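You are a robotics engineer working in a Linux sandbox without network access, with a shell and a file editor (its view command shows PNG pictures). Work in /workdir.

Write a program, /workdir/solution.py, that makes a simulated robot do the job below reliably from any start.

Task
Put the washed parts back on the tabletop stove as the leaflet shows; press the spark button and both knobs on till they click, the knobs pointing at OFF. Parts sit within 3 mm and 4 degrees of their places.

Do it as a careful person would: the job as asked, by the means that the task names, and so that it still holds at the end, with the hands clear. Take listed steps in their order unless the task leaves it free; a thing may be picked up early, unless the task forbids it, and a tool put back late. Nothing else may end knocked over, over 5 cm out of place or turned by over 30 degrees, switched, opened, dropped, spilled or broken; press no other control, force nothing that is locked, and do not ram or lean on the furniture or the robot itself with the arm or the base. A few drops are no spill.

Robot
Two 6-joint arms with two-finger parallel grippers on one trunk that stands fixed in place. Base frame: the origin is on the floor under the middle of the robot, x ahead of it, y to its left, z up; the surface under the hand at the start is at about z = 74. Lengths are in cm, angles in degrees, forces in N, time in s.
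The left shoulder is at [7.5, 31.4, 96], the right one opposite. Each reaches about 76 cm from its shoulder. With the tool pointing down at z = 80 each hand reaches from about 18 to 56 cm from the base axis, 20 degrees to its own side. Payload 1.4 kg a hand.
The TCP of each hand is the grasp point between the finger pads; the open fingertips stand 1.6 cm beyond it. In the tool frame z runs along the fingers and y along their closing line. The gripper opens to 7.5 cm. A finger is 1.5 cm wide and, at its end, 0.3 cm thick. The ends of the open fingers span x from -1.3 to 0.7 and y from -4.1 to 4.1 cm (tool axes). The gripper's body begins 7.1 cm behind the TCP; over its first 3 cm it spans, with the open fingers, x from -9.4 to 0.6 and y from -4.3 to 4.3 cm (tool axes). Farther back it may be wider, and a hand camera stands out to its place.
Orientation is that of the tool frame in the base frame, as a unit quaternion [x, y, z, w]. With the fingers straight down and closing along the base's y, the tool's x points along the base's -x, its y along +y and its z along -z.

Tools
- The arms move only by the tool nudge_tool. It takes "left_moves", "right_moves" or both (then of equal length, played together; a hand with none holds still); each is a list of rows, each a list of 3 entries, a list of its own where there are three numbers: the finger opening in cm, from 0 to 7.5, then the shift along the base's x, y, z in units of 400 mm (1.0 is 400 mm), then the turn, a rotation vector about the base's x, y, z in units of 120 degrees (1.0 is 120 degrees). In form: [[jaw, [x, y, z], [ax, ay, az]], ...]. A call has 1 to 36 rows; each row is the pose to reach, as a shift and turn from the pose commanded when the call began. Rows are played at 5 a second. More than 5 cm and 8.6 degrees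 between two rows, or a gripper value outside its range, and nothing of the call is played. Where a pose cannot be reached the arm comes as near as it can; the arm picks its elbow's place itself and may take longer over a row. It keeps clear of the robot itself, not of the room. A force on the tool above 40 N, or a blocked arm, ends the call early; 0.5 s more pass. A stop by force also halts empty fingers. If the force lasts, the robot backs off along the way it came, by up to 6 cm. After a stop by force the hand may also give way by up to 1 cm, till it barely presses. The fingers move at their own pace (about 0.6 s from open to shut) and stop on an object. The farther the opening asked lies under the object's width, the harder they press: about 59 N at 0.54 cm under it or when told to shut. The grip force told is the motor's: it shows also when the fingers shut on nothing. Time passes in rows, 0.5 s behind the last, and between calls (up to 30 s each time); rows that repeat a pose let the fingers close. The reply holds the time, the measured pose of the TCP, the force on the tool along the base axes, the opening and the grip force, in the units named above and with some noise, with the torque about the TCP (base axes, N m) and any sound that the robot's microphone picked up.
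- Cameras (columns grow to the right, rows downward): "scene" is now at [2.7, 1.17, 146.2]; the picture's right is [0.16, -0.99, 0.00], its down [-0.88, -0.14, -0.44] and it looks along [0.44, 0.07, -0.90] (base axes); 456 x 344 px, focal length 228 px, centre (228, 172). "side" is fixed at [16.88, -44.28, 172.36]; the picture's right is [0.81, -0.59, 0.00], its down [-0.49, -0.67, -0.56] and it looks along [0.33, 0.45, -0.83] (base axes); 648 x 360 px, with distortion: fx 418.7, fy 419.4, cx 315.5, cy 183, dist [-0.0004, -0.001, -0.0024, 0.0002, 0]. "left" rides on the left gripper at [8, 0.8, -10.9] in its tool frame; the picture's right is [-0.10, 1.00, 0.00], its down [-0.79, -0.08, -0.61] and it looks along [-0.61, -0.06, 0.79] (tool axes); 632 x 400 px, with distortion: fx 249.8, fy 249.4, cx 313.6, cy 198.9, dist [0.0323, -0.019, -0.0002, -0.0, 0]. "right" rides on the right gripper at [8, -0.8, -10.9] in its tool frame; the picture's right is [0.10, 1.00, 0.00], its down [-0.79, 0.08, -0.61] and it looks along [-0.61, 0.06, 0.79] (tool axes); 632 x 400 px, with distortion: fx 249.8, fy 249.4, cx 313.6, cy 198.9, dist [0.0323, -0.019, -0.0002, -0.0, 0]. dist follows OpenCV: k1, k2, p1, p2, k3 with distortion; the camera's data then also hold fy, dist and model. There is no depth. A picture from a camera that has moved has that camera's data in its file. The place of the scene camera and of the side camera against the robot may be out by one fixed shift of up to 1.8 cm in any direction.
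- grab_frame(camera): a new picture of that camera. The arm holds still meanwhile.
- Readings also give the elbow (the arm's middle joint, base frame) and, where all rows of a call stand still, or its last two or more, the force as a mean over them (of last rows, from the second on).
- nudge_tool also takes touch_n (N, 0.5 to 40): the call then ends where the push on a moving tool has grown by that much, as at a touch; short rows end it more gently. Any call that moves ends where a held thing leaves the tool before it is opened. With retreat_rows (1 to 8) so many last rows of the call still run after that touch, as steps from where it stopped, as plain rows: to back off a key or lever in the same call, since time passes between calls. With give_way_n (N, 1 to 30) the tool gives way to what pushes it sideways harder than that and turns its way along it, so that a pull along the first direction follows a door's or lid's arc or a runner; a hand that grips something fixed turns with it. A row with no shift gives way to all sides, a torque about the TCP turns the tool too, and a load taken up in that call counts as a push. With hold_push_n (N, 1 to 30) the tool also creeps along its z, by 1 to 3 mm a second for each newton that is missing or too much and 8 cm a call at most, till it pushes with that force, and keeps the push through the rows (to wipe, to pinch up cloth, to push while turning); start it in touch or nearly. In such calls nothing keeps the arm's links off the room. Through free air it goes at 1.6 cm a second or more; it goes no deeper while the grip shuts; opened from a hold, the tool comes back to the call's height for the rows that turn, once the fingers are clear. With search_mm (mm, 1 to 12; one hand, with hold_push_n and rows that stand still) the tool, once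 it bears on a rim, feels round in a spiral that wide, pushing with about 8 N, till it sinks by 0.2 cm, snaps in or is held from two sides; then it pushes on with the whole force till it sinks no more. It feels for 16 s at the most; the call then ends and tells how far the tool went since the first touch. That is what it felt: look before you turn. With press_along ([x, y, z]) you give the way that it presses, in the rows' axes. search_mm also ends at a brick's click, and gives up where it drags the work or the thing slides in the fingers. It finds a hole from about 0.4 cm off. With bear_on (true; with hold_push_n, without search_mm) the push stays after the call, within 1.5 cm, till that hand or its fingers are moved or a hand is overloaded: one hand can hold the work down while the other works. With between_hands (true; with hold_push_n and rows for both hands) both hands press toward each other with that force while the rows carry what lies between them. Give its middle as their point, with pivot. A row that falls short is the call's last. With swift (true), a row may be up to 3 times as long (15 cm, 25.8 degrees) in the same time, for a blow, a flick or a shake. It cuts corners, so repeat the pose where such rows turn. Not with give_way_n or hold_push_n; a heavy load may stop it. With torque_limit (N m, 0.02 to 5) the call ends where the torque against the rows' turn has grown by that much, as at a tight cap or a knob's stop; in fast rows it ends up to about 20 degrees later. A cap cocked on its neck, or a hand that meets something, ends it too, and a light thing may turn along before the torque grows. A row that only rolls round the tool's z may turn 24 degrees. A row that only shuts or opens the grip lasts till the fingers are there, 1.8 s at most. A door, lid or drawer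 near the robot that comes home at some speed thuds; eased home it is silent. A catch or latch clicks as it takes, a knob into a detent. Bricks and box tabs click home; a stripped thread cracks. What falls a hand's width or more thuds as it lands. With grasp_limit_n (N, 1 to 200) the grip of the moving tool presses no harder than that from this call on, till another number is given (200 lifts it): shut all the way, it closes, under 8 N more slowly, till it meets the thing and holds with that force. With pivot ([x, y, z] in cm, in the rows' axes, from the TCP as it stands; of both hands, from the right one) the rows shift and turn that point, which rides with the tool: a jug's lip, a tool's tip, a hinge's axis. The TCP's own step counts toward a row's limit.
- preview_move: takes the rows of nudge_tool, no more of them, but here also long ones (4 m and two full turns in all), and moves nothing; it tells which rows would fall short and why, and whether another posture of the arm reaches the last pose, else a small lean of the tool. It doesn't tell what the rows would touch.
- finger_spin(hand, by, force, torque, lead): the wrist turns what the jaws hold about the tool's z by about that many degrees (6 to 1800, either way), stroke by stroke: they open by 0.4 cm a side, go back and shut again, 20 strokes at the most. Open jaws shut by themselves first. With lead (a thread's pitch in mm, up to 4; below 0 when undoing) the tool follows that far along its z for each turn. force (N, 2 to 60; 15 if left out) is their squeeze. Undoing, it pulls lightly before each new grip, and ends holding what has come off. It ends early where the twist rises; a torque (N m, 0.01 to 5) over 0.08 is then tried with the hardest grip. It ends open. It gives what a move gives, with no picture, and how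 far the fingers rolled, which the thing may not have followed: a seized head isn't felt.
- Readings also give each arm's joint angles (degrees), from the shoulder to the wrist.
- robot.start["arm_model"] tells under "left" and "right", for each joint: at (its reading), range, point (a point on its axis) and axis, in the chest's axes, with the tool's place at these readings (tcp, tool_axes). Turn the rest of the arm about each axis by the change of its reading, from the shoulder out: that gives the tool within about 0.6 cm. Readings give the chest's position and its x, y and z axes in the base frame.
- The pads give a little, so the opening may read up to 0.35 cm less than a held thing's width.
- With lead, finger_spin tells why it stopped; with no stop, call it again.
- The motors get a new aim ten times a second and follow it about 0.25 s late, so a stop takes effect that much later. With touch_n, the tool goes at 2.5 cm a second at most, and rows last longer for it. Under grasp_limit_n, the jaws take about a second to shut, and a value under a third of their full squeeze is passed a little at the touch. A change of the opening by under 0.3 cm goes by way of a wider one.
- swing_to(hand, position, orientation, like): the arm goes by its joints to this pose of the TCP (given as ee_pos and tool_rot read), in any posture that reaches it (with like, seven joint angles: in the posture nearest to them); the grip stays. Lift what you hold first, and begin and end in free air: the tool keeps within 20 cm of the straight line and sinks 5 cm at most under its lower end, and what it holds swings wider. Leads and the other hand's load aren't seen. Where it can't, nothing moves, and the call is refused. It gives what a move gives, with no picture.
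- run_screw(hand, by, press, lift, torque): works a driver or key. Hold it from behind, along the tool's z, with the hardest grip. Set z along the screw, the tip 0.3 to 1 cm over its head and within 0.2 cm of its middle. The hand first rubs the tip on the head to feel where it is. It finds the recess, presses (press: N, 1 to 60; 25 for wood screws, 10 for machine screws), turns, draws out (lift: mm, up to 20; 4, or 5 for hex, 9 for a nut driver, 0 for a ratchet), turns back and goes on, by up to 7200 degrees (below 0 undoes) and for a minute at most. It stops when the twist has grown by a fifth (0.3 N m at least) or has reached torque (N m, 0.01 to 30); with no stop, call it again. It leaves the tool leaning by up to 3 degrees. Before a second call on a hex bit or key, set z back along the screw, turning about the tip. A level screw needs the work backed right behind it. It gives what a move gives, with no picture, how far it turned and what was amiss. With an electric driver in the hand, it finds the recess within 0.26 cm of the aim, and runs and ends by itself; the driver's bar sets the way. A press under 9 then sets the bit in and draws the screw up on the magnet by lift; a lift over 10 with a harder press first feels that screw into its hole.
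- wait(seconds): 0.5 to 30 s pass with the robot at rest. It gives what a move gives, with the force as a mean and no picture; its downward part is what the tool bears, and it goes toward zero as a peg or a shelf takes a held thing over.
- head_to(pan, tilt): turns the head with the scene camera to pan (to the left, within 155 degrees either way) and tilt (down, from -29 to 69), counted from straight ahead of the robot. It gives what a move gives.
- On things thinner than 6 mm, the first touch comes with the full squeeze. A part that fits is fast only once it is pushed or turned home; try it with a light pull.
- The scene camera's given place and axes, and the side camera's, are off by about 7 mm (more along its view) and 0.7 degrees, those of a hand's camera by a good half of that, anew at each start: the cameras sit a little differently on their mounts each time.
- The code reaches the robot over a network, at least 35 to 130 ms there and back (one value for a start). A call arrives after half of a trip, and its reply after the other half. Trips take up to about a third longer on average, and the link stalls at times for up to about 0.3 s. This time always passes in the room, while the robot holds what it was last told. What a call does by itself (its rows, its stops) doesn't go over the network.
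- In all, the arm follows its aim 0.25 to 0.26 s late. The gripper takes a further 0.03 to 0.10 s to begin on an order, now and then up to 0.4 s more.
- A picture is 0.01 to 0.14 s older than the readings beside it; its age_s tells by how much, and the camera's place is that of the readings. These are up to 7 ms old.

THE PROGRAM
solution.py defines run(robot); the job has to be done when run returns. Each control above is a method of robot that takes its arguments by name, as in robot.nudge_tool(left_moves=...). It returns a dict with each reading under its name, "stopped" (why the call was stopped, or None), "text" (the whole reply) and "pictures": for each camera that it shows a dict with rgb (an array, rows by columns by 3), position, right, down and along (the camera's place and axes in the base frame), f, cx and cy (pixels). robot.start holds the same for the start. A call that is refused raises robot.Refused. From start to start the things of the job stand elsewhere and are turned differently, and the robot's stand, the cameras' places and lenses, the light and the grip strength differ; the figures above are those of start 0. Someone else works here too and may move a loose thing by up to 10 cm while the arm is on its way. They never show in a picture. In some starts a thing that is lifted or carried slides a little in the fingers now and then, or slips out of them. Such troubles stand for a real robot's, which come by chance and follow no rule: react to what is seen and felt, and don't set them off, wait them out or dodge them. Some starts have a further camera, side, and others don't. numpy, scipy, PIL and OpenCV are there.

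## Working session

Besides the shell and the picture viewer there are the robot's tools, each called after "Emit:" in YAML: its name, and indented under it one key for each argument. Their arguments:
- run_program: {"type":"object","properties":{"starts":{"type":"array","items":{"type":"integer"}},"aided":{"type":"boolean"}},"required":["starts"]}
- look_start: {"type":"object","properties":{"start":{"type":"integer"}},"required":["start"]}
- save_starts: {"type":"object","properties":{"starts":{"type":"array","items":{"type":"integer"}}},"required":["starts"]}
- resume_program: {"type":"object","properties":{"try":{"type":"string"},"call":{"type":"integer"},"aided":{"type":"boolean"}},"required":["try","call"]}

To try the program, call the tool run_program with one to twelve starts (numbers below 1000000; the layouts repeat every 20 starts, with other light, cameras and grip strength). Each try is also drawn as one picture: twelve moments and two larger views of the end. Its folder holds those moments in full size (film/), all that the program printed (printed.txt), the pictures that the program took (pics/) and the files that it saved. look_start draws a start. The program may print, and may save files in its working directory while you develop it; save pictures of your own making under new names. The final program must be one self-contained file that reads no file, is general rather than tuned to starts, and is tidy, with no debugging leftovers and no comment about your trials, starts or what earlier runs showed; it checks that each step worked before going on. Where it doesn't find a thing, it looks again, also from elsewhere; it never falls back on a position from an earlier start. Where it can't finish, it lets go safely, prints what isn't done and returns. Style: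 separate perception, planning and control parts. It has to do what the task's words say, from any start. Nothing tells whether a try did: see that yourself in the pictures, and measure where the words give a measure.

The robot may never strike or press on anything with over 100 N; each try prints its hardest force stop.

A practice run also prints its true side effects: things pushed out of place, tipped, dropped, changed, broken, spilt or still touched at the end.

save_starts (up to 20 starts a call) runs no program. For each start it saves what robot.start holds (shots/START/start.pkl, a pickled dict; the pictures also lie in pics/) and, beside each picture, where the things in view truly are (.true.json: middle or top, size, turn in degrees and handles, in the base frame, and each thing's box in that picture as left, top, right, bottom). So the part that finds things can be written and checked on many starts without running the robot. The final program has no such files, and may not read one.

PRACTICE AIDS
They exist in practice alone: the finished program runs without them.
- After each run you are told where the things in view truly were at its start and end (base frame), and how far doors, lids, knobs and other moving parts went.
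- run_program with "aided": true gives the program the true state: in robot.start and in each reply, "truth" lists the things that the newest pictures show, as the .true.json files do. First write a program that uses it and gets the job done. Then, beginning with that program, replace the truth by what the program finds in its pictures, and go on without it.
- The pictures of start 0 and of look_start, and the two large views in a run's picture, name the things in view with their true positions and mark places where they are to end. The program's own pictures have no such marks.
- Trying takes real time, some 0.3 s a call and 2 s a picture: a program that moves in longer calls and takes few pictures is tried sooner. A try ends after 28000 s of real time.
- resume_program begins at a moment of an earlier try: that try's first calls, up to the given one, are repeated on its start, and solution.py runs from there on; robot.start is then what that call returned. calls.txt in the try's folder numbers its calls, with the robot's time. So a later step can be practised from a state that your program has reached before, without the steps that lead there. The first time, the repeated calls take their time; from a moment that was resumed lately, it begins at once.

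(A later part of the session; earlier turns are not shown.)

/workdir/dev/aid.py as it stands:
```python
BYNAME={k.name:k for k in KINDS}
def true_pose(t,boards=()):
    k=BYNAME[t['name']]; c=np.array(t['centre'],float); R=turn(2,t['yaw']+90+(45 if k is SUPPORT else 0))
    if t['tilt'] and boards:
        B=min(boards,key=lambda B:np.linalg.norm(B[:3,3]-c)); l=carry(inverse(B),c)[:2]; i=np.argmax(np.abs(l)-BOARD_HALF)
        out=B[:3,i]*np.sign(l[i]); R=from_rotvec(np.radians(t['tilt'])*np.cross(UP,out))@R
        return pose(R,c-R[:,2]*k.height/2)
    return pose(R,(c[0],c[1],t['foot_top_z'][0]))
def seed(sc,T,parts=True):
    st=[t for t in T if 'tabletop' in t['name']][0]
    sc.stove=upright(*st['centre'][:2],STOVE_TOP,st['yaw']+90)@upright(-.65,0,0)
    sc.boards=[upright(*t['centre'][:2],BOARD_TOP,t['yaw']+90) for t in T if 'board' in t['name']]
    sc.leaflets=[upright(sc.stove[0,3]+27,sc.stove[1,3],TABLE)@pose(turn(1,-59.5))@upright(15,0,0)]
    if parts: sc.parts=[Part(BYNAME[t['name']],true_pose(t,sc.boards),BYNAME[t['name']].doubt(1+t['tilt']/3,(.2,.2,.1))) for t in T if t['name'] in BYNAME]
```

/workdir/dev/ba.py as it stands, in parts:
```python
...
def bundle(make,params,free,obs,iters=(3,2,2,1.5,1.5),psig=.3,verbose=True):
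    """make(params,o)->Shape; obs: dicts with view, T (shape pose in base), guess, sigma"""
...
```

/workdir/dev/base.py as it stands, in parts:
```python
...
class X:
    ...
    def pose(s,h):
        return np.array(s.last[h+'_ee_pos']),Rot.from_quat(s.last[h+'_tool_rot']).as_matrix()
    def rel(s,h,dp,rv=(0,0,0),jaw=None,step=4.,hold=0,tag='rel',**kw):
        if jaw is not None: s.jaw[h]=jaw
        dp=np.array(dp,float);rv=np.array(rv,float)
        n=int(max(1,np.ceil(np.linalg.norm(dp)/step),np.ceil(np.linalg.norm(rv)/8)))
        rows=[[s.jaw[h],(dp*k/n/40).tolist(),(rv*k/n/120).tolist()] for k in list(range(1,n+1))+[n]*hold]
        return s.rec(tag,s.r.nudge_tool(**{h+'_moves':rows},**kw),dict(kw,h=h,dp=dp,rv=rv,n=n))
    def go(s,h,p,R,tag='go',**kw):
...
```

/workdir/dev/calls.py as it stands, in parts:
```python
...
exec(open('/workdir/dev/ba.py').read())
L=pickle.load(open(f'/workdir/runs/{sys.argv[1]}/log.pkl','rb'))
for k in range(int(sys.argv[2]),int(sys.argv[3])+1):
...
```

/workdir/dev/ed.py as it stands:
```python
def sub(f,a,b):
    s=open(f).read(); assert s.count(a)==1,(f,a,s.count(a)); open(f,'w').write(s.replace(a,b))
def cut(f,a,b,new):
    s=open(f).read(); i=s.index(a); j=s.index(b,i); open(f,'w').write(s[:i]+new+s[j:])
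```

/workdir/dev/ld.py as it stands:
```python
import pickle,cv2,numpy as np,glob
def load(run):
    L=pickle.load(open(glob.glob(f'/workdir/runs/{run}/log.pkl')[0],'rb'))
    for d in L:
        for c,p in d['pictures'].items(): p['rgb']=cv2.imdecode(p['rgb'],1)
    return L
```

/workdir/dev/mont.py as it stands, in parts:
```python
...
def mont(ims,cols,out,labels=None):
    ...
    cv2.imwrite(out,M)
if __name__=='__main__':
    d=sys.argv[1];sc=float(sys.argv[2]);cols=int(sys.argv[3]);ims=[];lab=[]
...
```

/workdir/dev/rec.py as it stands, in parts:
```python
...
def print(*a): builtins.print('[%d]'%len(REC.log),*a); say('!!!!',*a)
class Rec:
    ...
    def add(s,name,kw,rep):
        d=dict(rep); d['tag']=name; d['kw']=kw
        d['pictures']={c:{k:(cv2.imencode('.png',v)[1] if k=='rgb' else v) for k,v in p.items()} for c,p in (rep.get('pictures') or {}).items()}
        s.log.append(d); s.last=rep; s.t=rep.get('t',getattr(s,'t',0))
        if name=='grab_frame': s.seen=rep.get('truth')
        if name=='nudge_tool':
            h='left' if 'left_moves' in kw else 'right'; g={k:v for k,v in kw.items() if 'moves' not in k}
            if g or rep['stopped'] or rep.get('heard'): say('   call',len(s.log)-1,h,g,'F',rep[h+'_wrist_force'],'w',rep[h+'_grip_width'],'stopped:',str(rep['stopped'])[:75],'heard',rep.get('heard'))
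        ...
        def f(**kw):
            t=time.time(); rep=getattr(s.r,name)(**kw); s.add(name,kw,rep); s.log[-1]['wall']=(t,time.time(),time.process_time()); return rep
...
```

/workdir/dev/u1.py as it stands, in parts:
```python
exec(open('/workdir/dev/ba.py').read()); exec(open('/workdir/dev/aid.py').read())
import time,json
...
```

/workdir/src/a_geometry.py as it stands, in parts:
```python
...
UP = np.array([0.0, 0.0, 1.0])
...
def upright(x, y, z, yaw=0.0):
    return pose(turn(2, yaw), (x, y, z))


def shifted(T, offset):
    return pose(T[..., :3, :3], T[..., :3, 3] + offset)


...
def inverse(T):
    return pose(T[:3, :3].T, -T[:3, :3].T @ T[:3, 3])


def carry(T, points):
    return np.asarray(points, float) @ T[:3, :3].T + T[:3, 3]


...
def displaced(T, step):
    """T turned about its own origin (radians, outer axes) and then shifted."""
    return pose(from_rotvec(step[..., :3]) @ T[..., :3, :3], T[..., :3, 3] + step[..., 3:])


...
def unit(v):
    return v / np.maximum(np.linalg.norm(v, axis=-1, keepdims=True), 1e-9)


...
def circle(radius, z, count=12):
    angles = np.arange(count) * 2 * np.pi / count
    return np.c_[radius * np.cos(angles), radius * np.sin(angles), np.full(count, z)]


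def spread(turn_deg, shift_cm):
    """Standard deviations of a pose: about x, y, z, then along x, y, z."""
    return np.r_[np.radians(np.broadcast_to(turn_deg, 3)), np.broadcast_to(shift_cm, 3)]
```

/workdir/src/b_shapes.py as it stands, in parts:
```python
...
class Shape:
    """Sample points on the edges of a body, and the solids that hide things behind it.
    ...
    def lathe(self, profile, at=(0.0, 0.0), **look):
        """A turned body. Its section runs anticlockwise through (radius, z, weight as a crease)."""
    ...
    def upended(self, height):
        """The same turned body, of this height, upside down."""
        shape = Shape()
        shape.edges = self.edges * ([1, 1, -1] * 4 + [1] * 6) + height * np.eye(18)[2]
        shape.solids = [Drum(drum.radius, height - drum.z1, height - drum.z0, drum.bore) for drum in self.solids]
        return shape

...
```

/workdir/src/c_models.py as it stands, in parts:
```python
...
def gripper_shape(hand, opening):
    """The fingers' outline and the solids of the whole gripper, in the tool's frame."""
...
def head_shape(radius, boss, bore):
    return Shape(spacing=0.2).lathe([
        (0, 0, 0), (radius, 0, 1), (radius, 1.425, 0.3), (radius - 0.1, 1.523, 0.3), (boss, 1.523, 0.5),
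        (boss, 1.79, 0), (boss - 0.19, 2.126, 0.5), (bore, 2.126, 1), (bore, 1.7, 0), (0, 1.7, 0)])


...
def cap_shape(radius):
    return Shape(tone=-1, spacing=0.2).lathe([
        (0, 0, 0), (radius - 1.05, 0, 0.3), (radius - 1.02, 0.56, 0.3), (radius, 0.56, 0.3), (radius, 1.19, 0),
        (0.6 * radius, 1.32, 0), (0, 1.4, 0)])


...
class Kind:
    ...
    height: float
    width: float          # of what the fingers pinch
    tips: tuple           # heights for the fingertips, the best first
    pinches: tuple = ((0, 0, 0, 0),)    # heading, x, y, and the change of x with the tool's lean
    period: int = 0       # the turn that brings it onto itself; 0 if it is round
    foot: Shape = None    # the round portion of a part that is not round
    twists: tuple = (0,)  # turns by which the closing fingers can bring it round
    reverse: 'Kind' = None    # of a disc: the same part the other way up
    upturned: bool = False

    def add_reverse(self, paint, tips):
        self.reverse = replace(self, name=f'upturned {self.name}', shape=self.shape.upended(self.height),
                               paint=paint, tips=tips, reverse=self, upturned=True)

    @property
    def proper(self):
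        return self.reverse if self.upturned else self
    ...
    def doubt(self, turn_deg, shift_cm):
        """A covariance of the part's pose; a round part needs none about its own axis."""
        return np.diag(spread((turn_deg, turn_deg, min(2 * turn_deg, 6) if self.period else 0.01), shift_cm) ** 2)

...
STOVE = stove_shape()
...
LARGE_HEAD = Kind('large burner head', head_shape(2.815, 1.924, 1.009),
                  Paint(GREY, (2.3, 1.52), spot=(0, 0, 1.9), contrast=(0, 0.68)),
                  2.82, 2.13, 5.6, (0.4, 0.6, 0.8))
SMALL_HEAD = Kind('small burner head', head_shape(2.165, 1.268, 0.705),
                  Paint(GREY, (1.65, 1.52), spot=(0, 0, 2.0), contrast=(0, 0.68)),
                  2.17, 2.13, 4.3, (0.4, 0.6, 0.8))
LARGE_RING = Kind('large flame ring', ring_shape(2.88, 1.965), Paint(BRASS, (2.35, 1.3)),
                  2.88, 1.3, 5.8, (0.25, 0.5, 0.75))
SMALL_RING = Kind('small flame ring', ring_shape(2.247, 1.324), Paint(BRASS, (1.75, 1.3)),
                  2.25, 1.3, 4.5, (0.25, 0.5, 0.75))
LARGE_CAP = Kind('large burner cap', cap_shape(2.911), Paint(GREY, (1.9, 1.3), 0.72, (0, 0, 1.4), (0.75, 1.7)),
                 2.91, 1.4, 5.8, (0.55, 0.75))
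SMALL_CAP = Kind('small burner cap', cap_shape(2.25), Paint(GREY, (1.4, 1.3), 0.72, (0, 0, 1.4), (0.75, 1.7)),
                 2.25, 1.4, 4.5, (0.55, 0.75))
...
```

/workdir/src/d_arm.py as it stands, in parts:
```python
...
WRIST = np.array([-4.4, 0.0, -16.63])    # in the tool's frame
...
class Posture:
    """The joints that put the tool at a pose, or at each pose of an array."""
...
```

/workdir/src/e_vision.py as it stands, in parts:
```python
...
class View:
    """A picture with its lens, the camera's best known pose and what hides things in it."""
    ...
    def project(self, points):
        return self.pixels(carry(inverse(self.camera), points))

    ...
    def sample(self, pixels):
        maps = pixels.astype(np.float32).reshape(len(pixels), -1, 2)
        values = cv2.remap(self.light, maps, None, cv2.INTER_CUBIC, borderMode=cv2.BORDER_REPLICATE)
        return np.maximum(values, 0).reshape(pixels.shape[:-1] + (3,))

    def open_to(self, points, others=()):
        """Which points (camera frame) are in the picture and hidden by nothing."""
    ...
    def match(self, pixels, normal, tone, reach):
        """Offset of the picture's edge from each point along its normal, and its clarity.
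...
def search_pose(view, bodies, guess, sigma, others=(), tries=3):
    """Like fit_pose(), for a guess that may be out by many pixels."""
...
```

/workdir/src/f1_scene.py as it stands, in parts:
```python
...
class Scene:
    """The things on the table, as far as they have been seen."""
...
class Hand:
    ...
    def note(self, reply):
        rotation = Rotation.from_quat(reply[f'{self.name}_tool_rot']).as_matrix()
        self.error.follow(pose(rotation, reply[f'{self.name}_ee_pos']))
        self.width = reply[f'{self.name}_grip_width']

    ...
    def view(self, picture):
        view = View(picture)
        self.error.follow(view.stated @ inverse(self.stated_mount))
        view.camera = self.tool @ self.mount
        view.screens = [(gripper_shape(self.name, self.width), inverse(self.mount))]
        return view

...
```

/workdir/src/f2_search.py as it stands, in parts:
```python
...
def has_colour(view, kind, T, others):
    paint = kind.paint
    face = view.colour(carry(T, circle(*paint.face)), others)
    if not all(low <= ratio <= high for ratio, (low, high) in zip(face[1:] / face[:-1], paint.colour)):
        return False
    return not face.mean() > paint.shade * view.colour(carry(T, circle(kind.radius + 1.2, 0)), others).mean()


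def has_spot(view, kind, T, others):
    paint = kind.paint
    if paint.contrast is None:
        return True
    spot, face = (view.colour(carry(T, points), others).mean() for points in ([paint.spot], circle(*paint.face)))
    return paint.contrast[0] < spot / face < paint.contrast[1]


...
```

View /workdir/v/a.png

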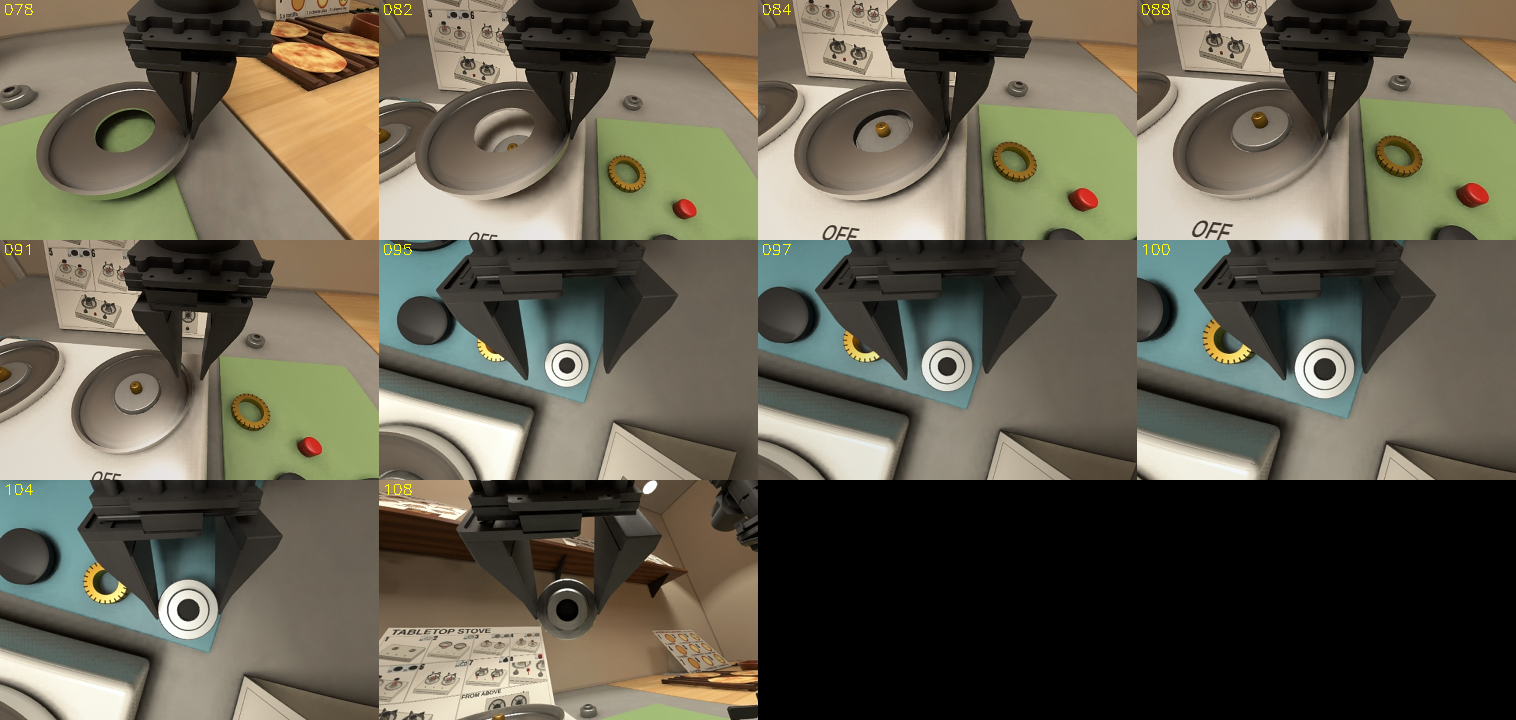

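```bash
cd /workdir; cat > dev/u2.py <<'EOF'
exec(open('/workdir/dev/ba.py').read())
L=pickle.load(open(f'runs/{sys.argv[1]}/log.pkl','rb'))
for k in map(int,sys.argv[2:]):
    d=L[k]; print(k,d['tag'],d['text'][:900].replace('\n',' | '))
    if d['tag']=='nudge_tool':
        h='left' if 'left_moves' in d['kw'] else 'right'; p=next(L[j] for j in range(k-1,0,-1) if L[j]['tag']=='nudge_tool')
        T0=pose(Rotation.from_quat(p[h+'_tool_rot']).as_matrix(),p[h+'_ee_pos'])
        for i,r in enumerate(d['kw'][h+'_moves']):
            T=displaced(T0,np.r_[np.radians(np.array(r[2])*120),np.array(r[1])*40]); P=Posture(h,T)
            print(i+1,T[:3,3].round(1),'cam',carry(T,(9,0,-11)).round(1),'wrist',carry(T,WRIST).round(1),P.joints.round(0),'lee %.1f'%P.leeway)
EOF
python dev/u2.py 029_start2 100; cat dev/pic.py
```

```text
100 nudge_tool t: 160.9 | left_ee_pos: [35.14, -16.09, 87.5] | left_tool_rot: [0.819, 0.556, -0.07, 0.125] | left_wrist_force: [-2.2, 2.4, -1.1] | left_torque: [-0.01, 0.0, 0.0] | left_grip_width: 7.4 | left_grip_force: 0.0 | left_joint angles: [59.1, 66.5, 0.0, 25.3, 73.3, 82.9, -51.6] | left_elbow: [19.37, 7.59, 106.71] | right_ee_pos: [25.7, -48.96, 98.82] | right_tool_rot: [-0.007, 1.0, 0.003, -0.002] | right_wrist_force: [1.2, -0.4, 0.3] | right_torque: [0.0, -0.01, 0.0] | right_grip_width: 2.11 | right_grip_force: 0.1 | right_joint angles: [-38.2, 7.7, 0.0, 94.5, 78.1, 89.9, -39.0] | right_elbow: [10.33, -33.24, 122.21] | left joints allow a turn about the tool's z of: [60.0, 0.0] | chest position: [0.0, -0.0, 96.01] | chest axes: [[1.0, 0.0, -0.0001], [0.0, 1.0, 0.0], [0.0001, 0.0, 1.0]] | head pan, tilt: [6.9, 60.0] | stops so far: 1, the hardest at 40 N | stopped in row 20 (left hand): the force on the tool passed its limit at 40 N (the
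1 [ 32.8 -12.7  89.1] cam [ 40.9  -8.6 100.1] wrist [ 28.2 -13.  105.7] [-63.  51.  51.  73.  89.  96.] lee 14.9
2 [ 32.8 -12.7  89.1] cam [40.7 -7.6 99.8] wrist [ 28.8 -13.5 105.8] [-62.  54.  46.  76.  88.  90.] lee 12.0
3 [ 32.9 -12.8  89.1] cam [40.4 -6.7 99.5] wrist [ 29.5 -13.8 105.9] [-62.  57.  40.  79.  87.  83.] lee 9.3
4 [ 32.9 -12.8  89. ] cam [39.9 -5.7 99.2] wrist [ 30.1 -14.1 106. ] [-61.  60.  35.  81.  86.  77.] lee 6.9
5 [ 32.9 -12.8  89. ] cam [39.8 -5.6 99.1] wrist [ 30.2 -14.1 106. ] [-61.  60.  34.  81.  86.  75.] lee 6.5
6 [ 32.9 -12.8  89. ] cam [39.7 -5.4 99.1] wrist [ 30.3 -14.1 106. ] [-61.  61.  33.  82.  85.  74.] lee 6.1
7 [ 33.  -12.8  89. ] cam [39.6 -5.2 99. ] wrist [ 30.5 -14.2 106. ] [-61.  61.  32.  82.  85.  73.] lee 5.7
8 [ 33.  -12.8  89. ] cam [39.4 -5.  99. ] wrist [ 30.6 -14.2 106. ] [-61.  62.  31.  83.  85.  72.] lee 5.3
9 [ 33.  -12.8  89. ] cam [39.3 -4.9 98.9] wrist [ 30.7 -14.2 106. ] [-61.  62.  30.  83.  85.  70.] lee 4.8
10 [ 33.  -12.8  89. ] cam [39.2 -4.7 98.9] wrist [ 30.9 -14.2 106. ] [-61.  63.  29.  83.  85.  69.] lee 4.5
11 [ 33.  -12.8  89. ] cam [39.  -4.5 98.8] wrist [ 31.  -14.2 106. ] [-61.  63.  28.  84.  84.  68.] lee 4.2
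12 [ 33.  -12.9  89. ] cam [38.9 -4.4 98.8] wrist [ 31.1 -14.2 106.1] [-60.  64.  27.  84.  84.  66.] lee 3.8
13 [ 33.  -12.9  89. ] cam [38.8 -4.2 98.7] wrist [ 31.2 -14.2 106.1] [-60.  64.  26.  85.  84.  65.] lee 3.5
14 [ 33.  -12.9  89. ] cam [38.6 -4.1 98.7] wrist [ 31.3 -14.2 106.1] [-60.  64.  25.  85.  84.  64.] lee 3.1
15 [ 33.  -12.9  89. ] cam [38.4 -3.9 98.6] wrist [ 31.5 -14.2 106.1] [-60.  65.  24.  85.  84.  62.] lee 2.9
16 [ 33.1 -12.9  89. ] cam [38.2 -3.7 98.6] wrist [ 31.6 -14.2 106.1] [-60.  65.  24.  85.  83.  61.] lee 2.6
17 [ 33.1 -12.9  89. ] cam [38.  -3.5 98.5] wrist [ 31.8 -14.2 106.1] [-60.  66.  23.  86.  83.  59.] lee 2.4
18 [ 33.1 -12.9  89. ] cam [37.8 -3.3 98.4] wrist [ 31.9 -14.2 106.1] [-60.  66.  22.  86.  83.  58.] lee 2.2
19 [ 33.1 -12.9  89. ] cam [37.3 -3.  98.3] wrist [ 32.2 -14.1 106.2] [-59.  67.  21.  86.  83.  54.] lee 2.3
20 [ 33.1 -12.9  89. ] cam [36.8 -2.7 98.2] wrist [ 32.4 -14.1 106.2] [-59.  67.  21.  85.  82.  51.] lee 2.7
import sys,pickle,cv2,numpy as np
run=sys.argv[1]; L=pickle.load(open(f'runs/{run}/log.pkl','rb'))
ims=[]
for k in map(int,sys.argv[2:]):
    for c,p in L[k]['pictures'].items():
        im=cv2.imdecode(p['rgb'],1)[...,::-1].copy(); im=cv2.resize(im,(632,400)); cv2.putText(im,str(k),(5,20),0,0.7,(0,0,255),2); ims.append(im)
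        print(k,c,np.round(p['position'],1),np.round(p['along'],2))
while len(ims)%2 and len(ims)>1: ims.append(ims[0]*0)
cv2.imwrite('v/a.png',np.vstack([np.hstack(ims[i:i+2]) for i in range(0,len(ims),2)]))
```

```bash
cd /workdir; python - <<'EOF'
import pickle
L=pickle.load(open('runs/029_start2/log.pkl','rb'))
print(L[100]['text'][820:]); print(L[98]['text'][:420]); print(L[101]['text'][:420])
EOF
python dev/pic.py 029_start2 95 97 99 106
```

```text
opped in row 20 (left hand): the force on the tool passed its limit at 40 N (the readings are from after the stop); the commanded pose is now the measured one
t: 155.5
left_ee_pos: [32.82, -12.65, 89.19]
left_tool_rot: [0.991, 0.123, 0.021, 0.04]
left_wrist_force: [-0.9, 2.6, 0.0]
left_torque: [-0.03, 0.0, 0.03]
left_grip_width: 7.4
left_grip_force: 0.0
left_joint angles: [62.9, 48.6, 0.0, 56.2, 70.0, 90.6, -103.0]
left_elbow: [15.87, 10.5, 113.55]
right_ee_pos: [25.71, -48.94, 98.81]
right_tool_rot: [-0.007, 1.0, 0.003, -0.002]
right_wrist_force: [-0.9, -0.6, -0.1]
right_
t: 162.1
left_ee_pos: [34.83, -15.63, 87.89]
left_tool_rot: [0.819, 0.556, -0.07, 0.119]
left_wrist_force: [2.1, -3.8, -0.2]
left_torque: [0.0, -0.02, 0.02]
left_grip_width: 7.4
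left_grip_force: 0.1
left_joint angles: [59.1, 64.7, 0.0, 27.9, 73.1, 82.9, -51.6]
left_elbow: [19.31, 7.82, 107.08]
right_ee_pos: [25.7, -48.94, 98.81]
right_tool_rot: [-0.007, 1.0, 0.003, -0.002]
right_wrist_force: [0.1, 0.5, -0.3]
right_to
95 left [30.2 -3.  99. ] [ 0.56 -0.73 -0.38]
97 left [28.8 -3.2 97.9] [ 0.5  -0.68 -0.54]
99 left [ 40.2 -10.6 100.5] [-0.56 -0.15 -0.81]
106 right [ 36.6 -13.6 101.4] [ 0.01  0.14 -0.99]
```

View /workdir/v/a.png

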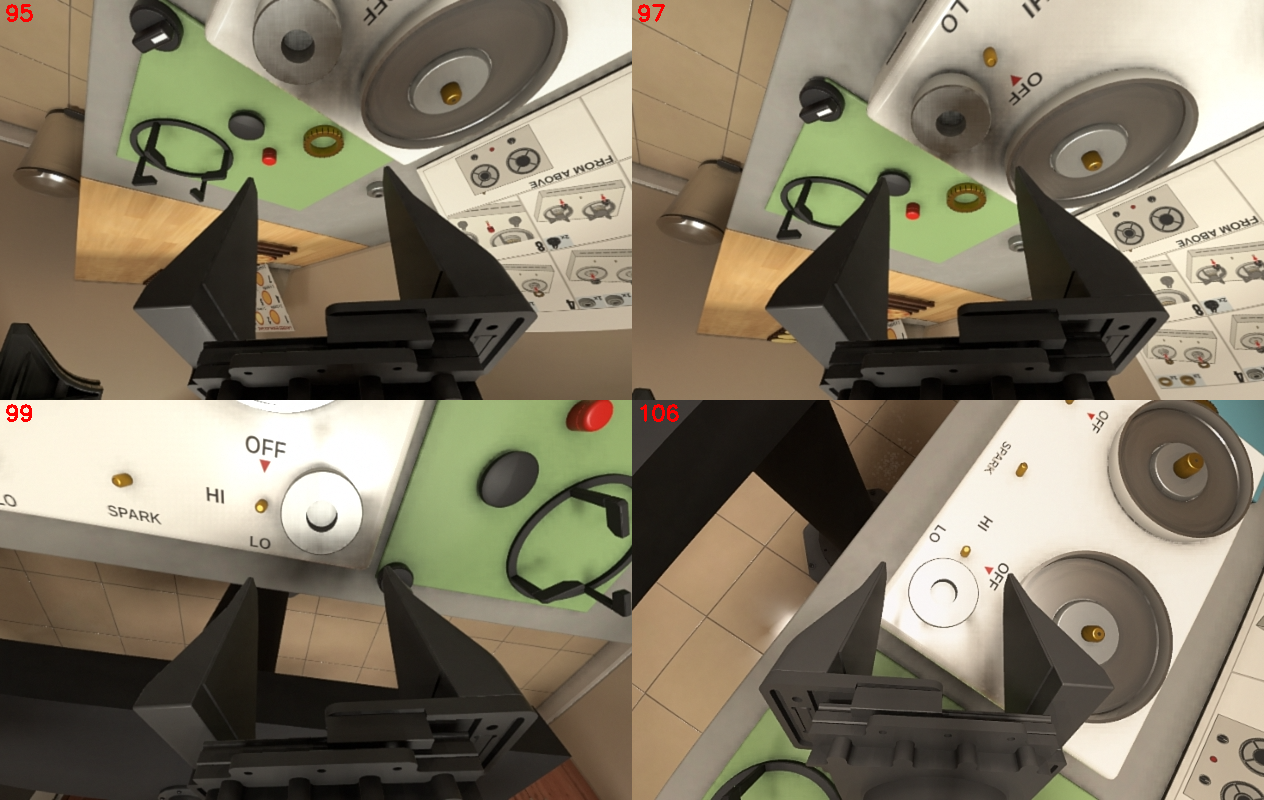

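```bash
cd /workdir; cat > dev/u3.py <<'EOF'
"""samples of discs either way up, from aided dev logs"""
exec(open('/workdir/dev/ba.py').read()); exec(open('/workdir/dev/aid.py').read())
def samples(runs,far=30):
    for run in runs:
        L=pickle.load(open(f'runs/{run}/log.pkl','rb')); sc=Scene(); seed(sc,L[0]['truth'],False); TS=sc.stove
        for k,d in enumerate(L):
            n=d.get('note')
            if not n or not d.get('truth'): continue
            v=None
            for t in d['truth']:
                kind=BYNAME.get(t['name'])
                if not kind or not kind.reverse or 12<t['tilt']<168: continue
                if min(abs(t['foot_top_z'][0]-z) for z in (74,74.6,80.6))>.15: continue
                up=t['tilt']<90; T=n['stove']@inverse(TS)@upright(*t['centre'][:2],t['centre'][2]-kind.height/2)
                ray=T[:3,3]-n['camera'][:3,3]; dist=np.linalg.norm(ray)
                if dist>far: continue
                if v is None:
                    p=dict(d['pictures'][n['hand']]); p['rgb']=cv2.imdecode(p['rgb'],1); v=View(p); v.camera=n['camera']; v.screens=[(gripper_shape(n['hand'],n['width']),inverse(n['mount']))]
                others=[(STOVE,n['stove'])]+[(BYNAME[a.replace('upturned ','')].shape,P) for a,P,_ in n['things'] if kind.name not in a]
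                C=inverse(v.camera)
                if v.open_to(carry(C@T,circle(kind.radius,kind.height)),[(s,C@P) for s,P in others]).mean()<.8: continue
                yield dict(run=run,k=k,kind=kind,up=up,T=T,view=v,others=others,dist=dist,elev=np.degrees(np.arcsin(-ray[2]/dist)),tilt=min(t['tilt'],180-t['tilt']),tracked=any(kind.name in f[0] for f in n['fits']))
def crop(s,size=160,gamma=.6):
    v=s['view']; u=v.project(s['T'][:3,3]+[0,0,.7]); h=250*4.2/carry(inverse(v.camera),s['T'][:3,3])[2]
    M=np.array([[-2*h/size,0,u[0]+h],[0,-2*h/size,u[1]+h]])
    return cv2.warpAffine((255*(v.rgb[...,::-1]/255)**gamma).astype('u1'),M,(size,size),flags=cv2.INTER_CUBIC|cv2.WARP_INVERSE_MAP)
EOF
cat > /tmp/x.py <<'EOF'
exec(open('/workdir/dev/u3.py').read())
S=list(samples(['029_start0','029_start2'],25))
import collections; print(collections.Counter((s['kind'].name,s['up']) for s in S))
ims=[];lab=[]
for word in ('head','ring','cap'):
    for up in (False,True):
        c=[s for s in S if word in s['kind'].name and s['up']==up]
        for i in np.linspace(0,len(c)-1,10).astype(int): ims.append(crop(c[i])); lab.append('%d %.0f/%.0f'%(c[i]['k'],c[i]['dist'],c[i]['elev']))
mont(ims,10,'v/a.png',lab)
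EOF
OMP_NUM_THREADS=1 python /tmp/x.py
```

```text
Counter({('small flame ring', True): 40, ('small burner head', False): 32, ('large burner cap', True): 30, ('small burner cap', False): 27, ('large burner cap', False): 25, ('large flame ring', False): 24, ('small flame ring', False): 23, ('large burner head', False): 22, ('small burner head', True): 19, ('large burner head', True): 18, ('small burner cap', True): 18, ('large flame ring', True): 17})
```

View /workdir/v/a.png

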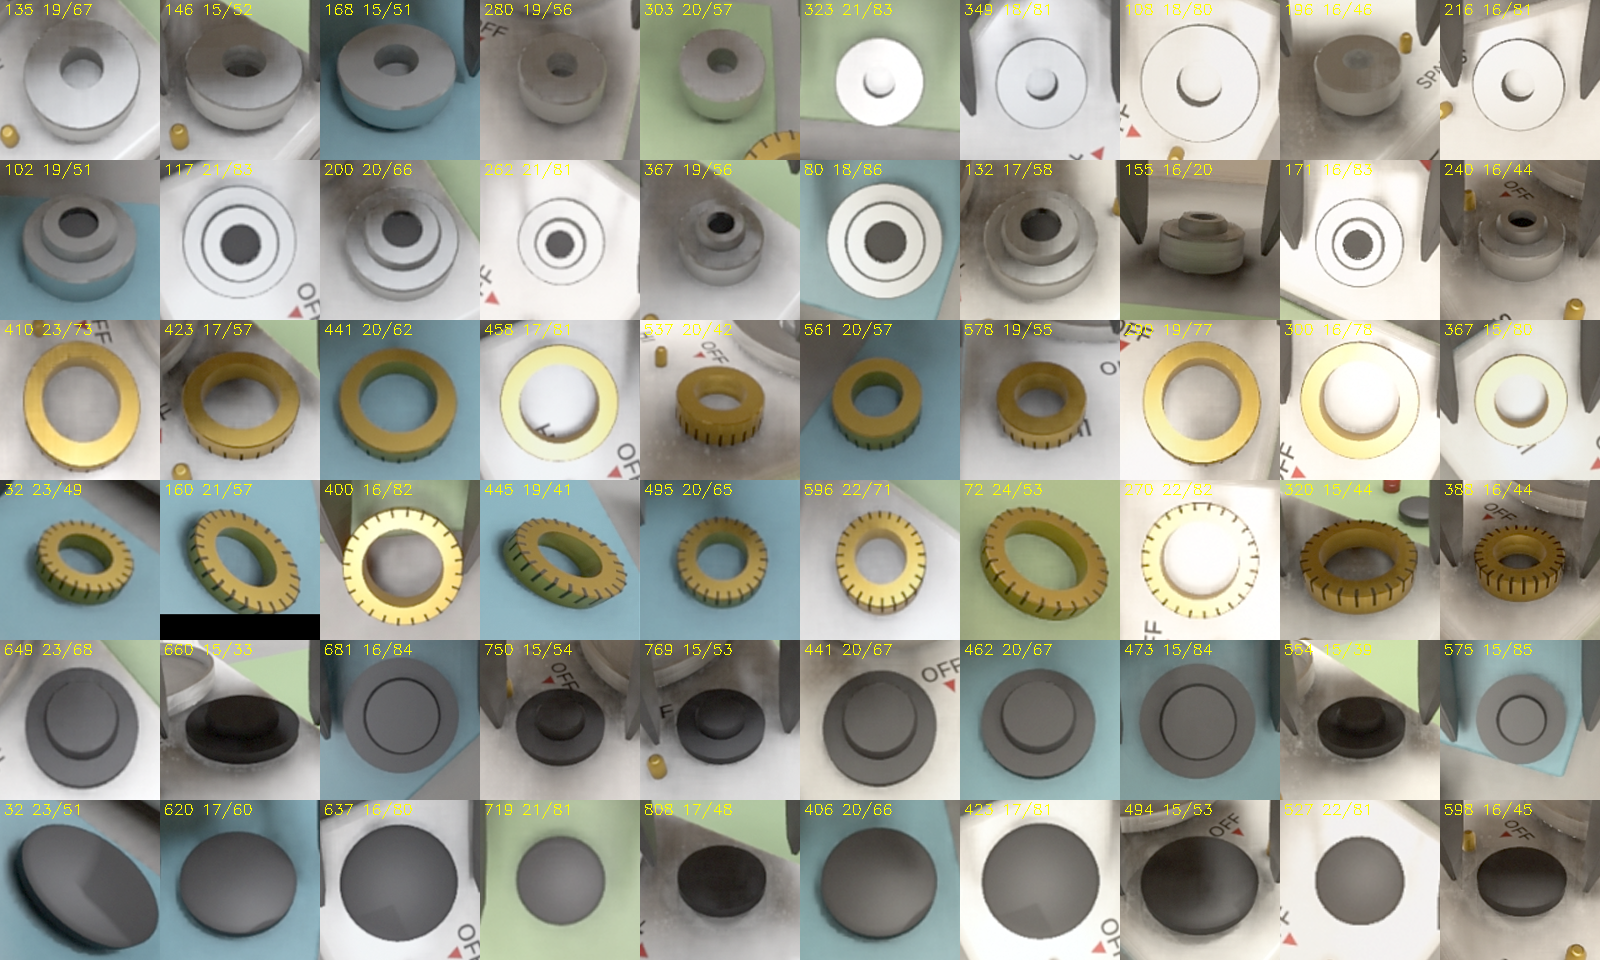

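```bash
cd /workdir; cat > /tmp/e3.py <<'EOF'
exec(open('dev/ed.py').read())
sub('src/c_models.py','''        (0, 0, 0), (radius, 0, 1), (radius, 1.425, 0.3), (radius - 0.1, 1.523, 0.3), (boss, 1.523, 0.5),
        (boss, 1.79, 0), (boss - 0.19, 2.126, 0.5), (bore, 2.126, 1), (bore, 1.7, 0), (0, 1.7, 0)])''',
'''        (0, 1.3, 0), (bore + 0.08, 1.3, 0), (bore + 0.08, 0, 1), (radius, 0, 0.5), (radius, 1.425, 0.3),
        (radius - 0.1, 1.523, 0.3), (boss, 1.523, 0.5), (boss, 1.79, 0), (boss - 0.19, 2.126, 0.5), (bore, 2.126, 1),
        (bore, 1.7, 0), (0, 1.7, 0)])''')
EOF
python /tmp/e3.py
cat > dev/u4.py <<'EOF'
exec(open('/workdir/dev/u3.py').read())
S=list(samples(['029_start0','029_start2'],22))
for kind,p,mk in ((LARGE_HEAD,dict(hole=1.09,R=2.815,c=.02),None),(SMALL_HEAD,dict(hole=.78,R=2.165,c=.02),None),(LARGE_CAP,dict(a=1.86,b=1.89,h=.56,R=2.911),None),(SMALL_CAP,dict(a=1.2,b=1.23,h=.56,R=2.25),None)):
    obs=[]
    for s in S:
        if s['kind'] is kind and not s['up']:
            sg=spread((.5,.5,.01),(.3,.3,.05)); f=search_pose(s['view'],[(kind.reverse.shape,pose())],s['T'],sg,s['others'])
            obs.append(dict(view=s['view'],T=f.pose,guess=s['T'],sigma=sg,others=s['others'],sup=f.support))
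    print(kind.name,len(obs),np.sort([o['sup'] for o in obs]).round(2))
    if 'hole' in p: mk=lambda p,o:Shape(spacing=.2).lathe([(0,1.3,0),(p['hole'],1.3,0),(p['hole'],0,1),(p['R'],p['c'],.5),(p['R'],1.425,.3),(p['R']-.1,1.523,0),(0,1.523,0)]).upended(2.13)
    else: mk=lambda p,o:Shape(tone=0,spacing=.2).lathe([(0,.56-p['h'],0),(p['a'],.56-p['h'],.5),(p['b'],.56,.5),(p['R'],.56,.3),(p['R'],1.19,0),(0,1.4,0)]).upended(1.4)
    bundle(mk,p,[k for k in p if k!='c'],obs,verbose=False)
EOF
OMP_NUM_THREADS=1 python dev/u4.py
```

```text
large burner head 22 [0.67 0.73 0.76 0.79 0.79 0.81 0.81 0.84 0.84 0.84 0.84 0.85 0.86 0.87 0.88 0.89 0.9  0.9  0.91 0.91 0.92 0.93]
hole=1.072, R=2.802
 sd [0.003 0.003]
small burner head 32 [0.59 0.68 0.72 0.76 0.76 0.78 0.79 0.79 0.8  0.81 0.81 0.82 0.83 0.83 0.84 0.85 0.85 0.87 0.87 0.88 0.88 0.88 0.89 0.9  0.91 0.92 0.92 0.92 0.93 0.95 0.96 0.96]
hole=0.767, R=2.148
 sd [0.003 0.002]
large burner cap 24 [0.6  0.68 0.69 0.69 0.7  0.74 0.76 0.77 0.78 0.8  0.82 0.83 0.83 0.85 0.86 0.87 0.9  0.94 0.96 0.97 0.97 0.97 0.97 0.97]
a=1.896, b=1.922, h=0.391, R=2.899
 sd [0.004 0.003 0.014 0.002]
small burner cap 25 [0.66 0.7  0.71 0.72 0.72 0.73 0.75 0.77 0.77 0.78 0.78 0.79 0.8  0.8  0.81 0.82 0.83 0.84 0.88 0.91 0.91 0.95 0.95 0.96 0.97]
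a=1.253, b=1.263, h=0.342, R=2.245
 sd [0.004 0.004 0.015 0.002]
```

```bash
cd /workdir; python - <<'EOF'
exec(open('dev/ed.py').read())
sub('src/c_models.py',"(radius - 1.05, 0, 0.3), (radius - 1.02, 0.56, 0.3)","(radius - 1.01, 0, 0.3), (radius - 1.0, 0.56, 0.3)")
sub('src/c_models.py',"(bore + 0.08, 1.3, 0), (bore + 0.08, 0, 1)","(bore + 0.06, 1.3, 0), (bore + 0.06, 0, 1)")
EOF
cat > dev/u5.py <<'EOF'
exec(open('/workdir/dev/u3.py').read())
out=[]; rng=np.random.default_rng(0)
for s in samples(sys.argv[2:],34):
    r={k:s[k] for k in ('run','k','up','T','dist','elev','tracked')}; r['kind']=s['kind'].name; r['fits']=[]
    for kind in (s['kind'],s['kind'].reverse):
        on=s['T'][2,3]>79; cov=kind.doubt(8 if on or s['tilt'] else .7,(.4,.4,.6 if on else .2))
        f=search_pose(s['view'],[(kind.shape,pose())],shifted(s['T'],rng.normal(size=3)*[.15,.15,0]),cov,s['others'],tries=1)
        r['fits'].append((f.pose,f.support,has_colour(s['view'],kind,f.pose,s['others']),has_spot(s['view'],kind,f.pose,s['others'])))
    out.append(r)
pickle.dump(out,open(sys.argv[1],'wb'))
EOF
export OMP_NUM_THREADS=1; python dev/u5.py /tmp/f0.pkl 029_start0 & python dev/u5.py /tmp/f1.pkl 029_start2; wait
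cat > dev/u6.py <<'EOF'
exec(open('/workdir/dev/u3.py').read())
F={(r['run'],r['k'],r['kind']):r for f in glob.glob('/tmp/f[0-9]*.pkl') for r in pickle.load(open(f,'rb'))}
S=list(samples(sorted({k[0] for k in F}),34))
for s in S: s['fits']=F[s['run'],s['k'],s['kind'].name]['fits']
RB={LARGE_HEAD:1.9,SMALL_HEAD:1.27,LARGE_RING:2.65,SMALL_RING:2.02,LARGE_CAP:1.9,SMALL_CAP:1.25}
def stat(view,kind,T,lift=.2,half=.25,q=50):
    ring='ring' in kind.name; out=circle(1,0,32)
    way=np.cross(UP,out) if ring else out
    P=circle(RB[kind.proper],kind.paint.face[1]+(0 if ring else lift),32)
    a,b=(view.project(carry(T,P+d*way)) for d in (0,half*(1.5 if ring else 1)))
    reach=np.clip(np.round(2*np.median(np.linalg.norm(b-a,axis=1)))/2,1.5,4.5)
    free=view.open_to(carry(inverse(view.camera)@T,P))
    return np.percentile(view.match(a,unit(b-a),np.zeros(32),reach)[1][free],q)
def report(fn,sel=lambda s:s['dist']<25 and s['elev']>40):
    for word in ('head','ring','cap'):
        for up in (True,False):
            c=[s for s in S if word in s['kind'].name and s['up']==up and sel(s)]; line='%4s %-8s n=%3d'%(word,'upright' if up else 'flipped',len(c))
            for h in (0,1):
                v=[fn(s['view'],(s['kind'],s['kind'].reverse)[h],s['fits'][h][0]) for s in c if s['fits'][h][1]>.64 and s['fits'][h][2] and s['fits'][h][3]]
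                line+=' | as %s %3d: '%(('up','fl')[h],len(v))+(' '.join('%.2f'%x for x in np.percentile(v,[0,3,10,50,90,97,100])) if v else ' '*34)
            print(line)
if __name__=='__main__':
    report(stat); print(); report(lambda *a:stat(*a,lift=0,half=.2)); print(); report(lambda *a:stat(*a,lift=.1,half=.2,q=35)); print('far/low'); report(stat,lambda s:s['dist']>=25 or s['elev']<=40)
EOF
python dev/u6.py
```

```text
head upright  n= 31 | as up  31: 0.93 0.93 0.96 0.99 1.00 1.00 1.00 | as fl  24: 0.91 0.93 0.96 0.99 1.00 1.00 1.00
head flipped  n= 54 | as up   0:                                    | as fl  54: 0.02 0.02 0.03 0.23 0.44 0.51 0.58
ring upright  n= 54 | as up  53: 0.99 0.99 0.99 1.00 1.00 1.00 1.00 | as fl  53: 0.99 0.99 0.99 1.00 1.00 1.00 1.00
ring flipped  n= 47 | as up  42: 0.05 0.05 0.09 0.52 0.68 0.72 0.73 | as fl  42: 0.05 0.05 0.10 0.51 0.68 0.71 0.72
 cap upright  n= 48 | as up  47: 0.04 0.06 0.13 0.24 0.33 0.36 0.39 | as fl  19: 0.09 0.11 0.15 0.28 0.32 0.34 0.36
 cap flipped  n= 49 | as up  43: 0.10 0.19 0.40 0.89 0.99 0.99 0.99 | as fl  47: 0.15 0.29 0.57 0.93 0.99 0.99 0.99

head upright  n= 31 | as up  31: 0.95 0.95 0.96 0.99 1.00 1.00 1.00 | as fl  24: 0.81 0.92 0.97 0.99 1.00 1.00 1.00
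head flipped  n= 54 | as up   0:                                    | as fl  54: 0.02 0.02 0.03 0.20 0.41 0.46 0.51
ring upright  n= 54 | as up  53: 0.99 0.99 0.99 1.00 1.00 1.00 1.00 | as fl  53: 0.98 0.99 0.99 1.00 1.00 1.00 1.00
ring flipped  n= 47 | as up  42: 0.05 0.05 0.09 0.52 0.65 0.69 0.72 | as fl  42: 0.05 0.05 0.08 0.51 0.67 0.67 0.72
 cap upright  n= 48 | as up  47: 0.03 0.05 0.12 0.23 0.28 0.33 0.35 | as fl  19: 0.08 0.10 0.13 0.26 0.31 0.34 0.36
 cap flipped  n= 49 | as up  43: 0.07 0.17 0.41 0.91 0.99 0.99 0.99 | as fl  47: 0.08 0.22 0.57 0.93 0.99 0.99 0.99

head upright  n= 31 | as up  31: 0.86 0.88 0.88 0.98 1.00 1.00 1.00 | as fl  24: 0.72 0.85 0.93 0.99 1.00 1.00 1.00
head flipped  n= 54 | as up   0:                                    | as fl  54: 0.01 0.02 0.02 0.16 0.31 0.39 0.46
ring upright  n= 54 | as up  53: 0.98 0.98 0.99 0.99 1.00 1.00 1.00 | as fl  53: 0.95 0.98 0.99 0.99 1.00 1.00 1.00
ring flipped  n= 47 | as up  42: 0.03 0.04 0.08 0.43 0.57 0.60 0.61 | as fl  42: 0.04 0.04 0.07 0.43 0.57 0.59 0.61
 cap upright  n= 48 | as up  47: 0.02 0.04 0.08 0.18 0.24 0.28 0.29 | as fl  19: 0.05 0.05 0.08 0.21 0.25 0.29 0.29
 cap flipped  n= 49 | as up  43: 0.05 0.09 0.25 0.82 0.99 0.99 0.99 | as fl  47: 0.04 0.12 0.36 0.87 0.99 0.99 0.99
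far/low
head upright  n= 10 | as up   9: 0.90 0.91 0.91 0.92 0.97 0.98 0.98 | as fl   9: 0.91 0.91 0.92 0.94 0.97 0.97 0.98
head flipped  n=  2 | as up   1: 0.08 0.08 0.08 0.08 0.08 0.08 0.08 | as fl   2: 0.07 0.08 0.10 0.23 0.36 0.38 0.39
ring upright  n= 28 | as up  28: 0.96 0.97 0.97 0.99 1.00 1.00 1.00 | as fl  28: 0.97 0.97 0.98 0.99 1.00 1.00 1.00
ring flipped  n=  0 | as up   0:                                    | as fl   0:                                   
 cap upright  n= 23 | as up  23: 0.07 0.10 0.14 0.18 0.30 0.31 0.32 | as fl  17: 0.08 0.09 0.13 0.18 0.28 0.31 0.32
 cap flipped  n=  4 | as up   4: 0.20 0.21 0.22 0.30 0.46 0.50 0.52 | as fl   4: 0.16 0.16 0.17 0.26 0.46 0.50 0.51
```

```bash
cd /workdir; cat > /tmp/x.py <<'EOF'
__name__='x'
exec(open('/workdir/dev/u6.py').read())
def st2(view,kind,T,lift=.2,half=.35,q=50,off=.08):
    ring='ring' in kind.name; out=circle(1,0,32)
    way=np.cross(UP,out) if ring else out
    P=circle(RB[kind.proper],kind.paint.face[1]+(0 if ring else lift),32)
    G=P[:,None,None]+np.linspace(-half,half,9)[:,None,None]*way[:,None,None]+np.linspace(-1,1,5)[:,None]*(.08 if ring else .2)*np.cross(UP,way)[:,None,None]
    g=((view.sample(view.project(carry(T,G)))/255)**(1/2.2)).mean((2,3))
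    free=view.open_to(carry(inverse(view.camera)@T,P))
    d=np.abs(g[:,4:]+g[:,:-4]-2*g[:,2:-2]).max(1)/(g.mean(1)+off)
    return np.percentile(d[free],q)*10
report(st2); print(); report(lambda *a:st2(*a,q=70)); print(); report(lambda *a:st2(*a,half=.45,off=.04)); print(); report(st2,lambda s:s['dist']>=25 or s['elev']<=40)
for up in (False,True):
  print(sorted((round(s['elev']),round(stat(s['view'],s['kind'],s['fits'][0][0]),2).item(),round(float(st2(s['view'],s['kind'],s['fits'][0][0])),2)) for s in S if 'cap' in s['kind'].name and s['up']==up and s['fits'][0][1]>.55 and s['elev']<66))
EOF
OMP_NUM_THREADS=1 python /tmp/x.py | sed -E 's/([0-9]\.[0-9]{2})[0-9]+/\1/g'
```

```text
Traceback (most recent call last):
  File "/tmp/x.py", line 2, in <module>
    exec(open('/workdir/dev/u6.py').read())
    ~~~~^^^^^^^^^^^^^^^^^^^^^^^^^^^^^^^^^^^
  File "<string>", line 1, in <module>
  File "<string>", line 2, in <module>
  File "<string>", line 6, in <module>
  File "/workdir/src/c_models.py", line 170, in <module>
    @dataclass(eq=False)
     ~~~~~~~~~^^^^^^^^^^
AttributeError: 'NoneType' object has no attribute '__dict__'. Did you mean: '__dir__'?
```

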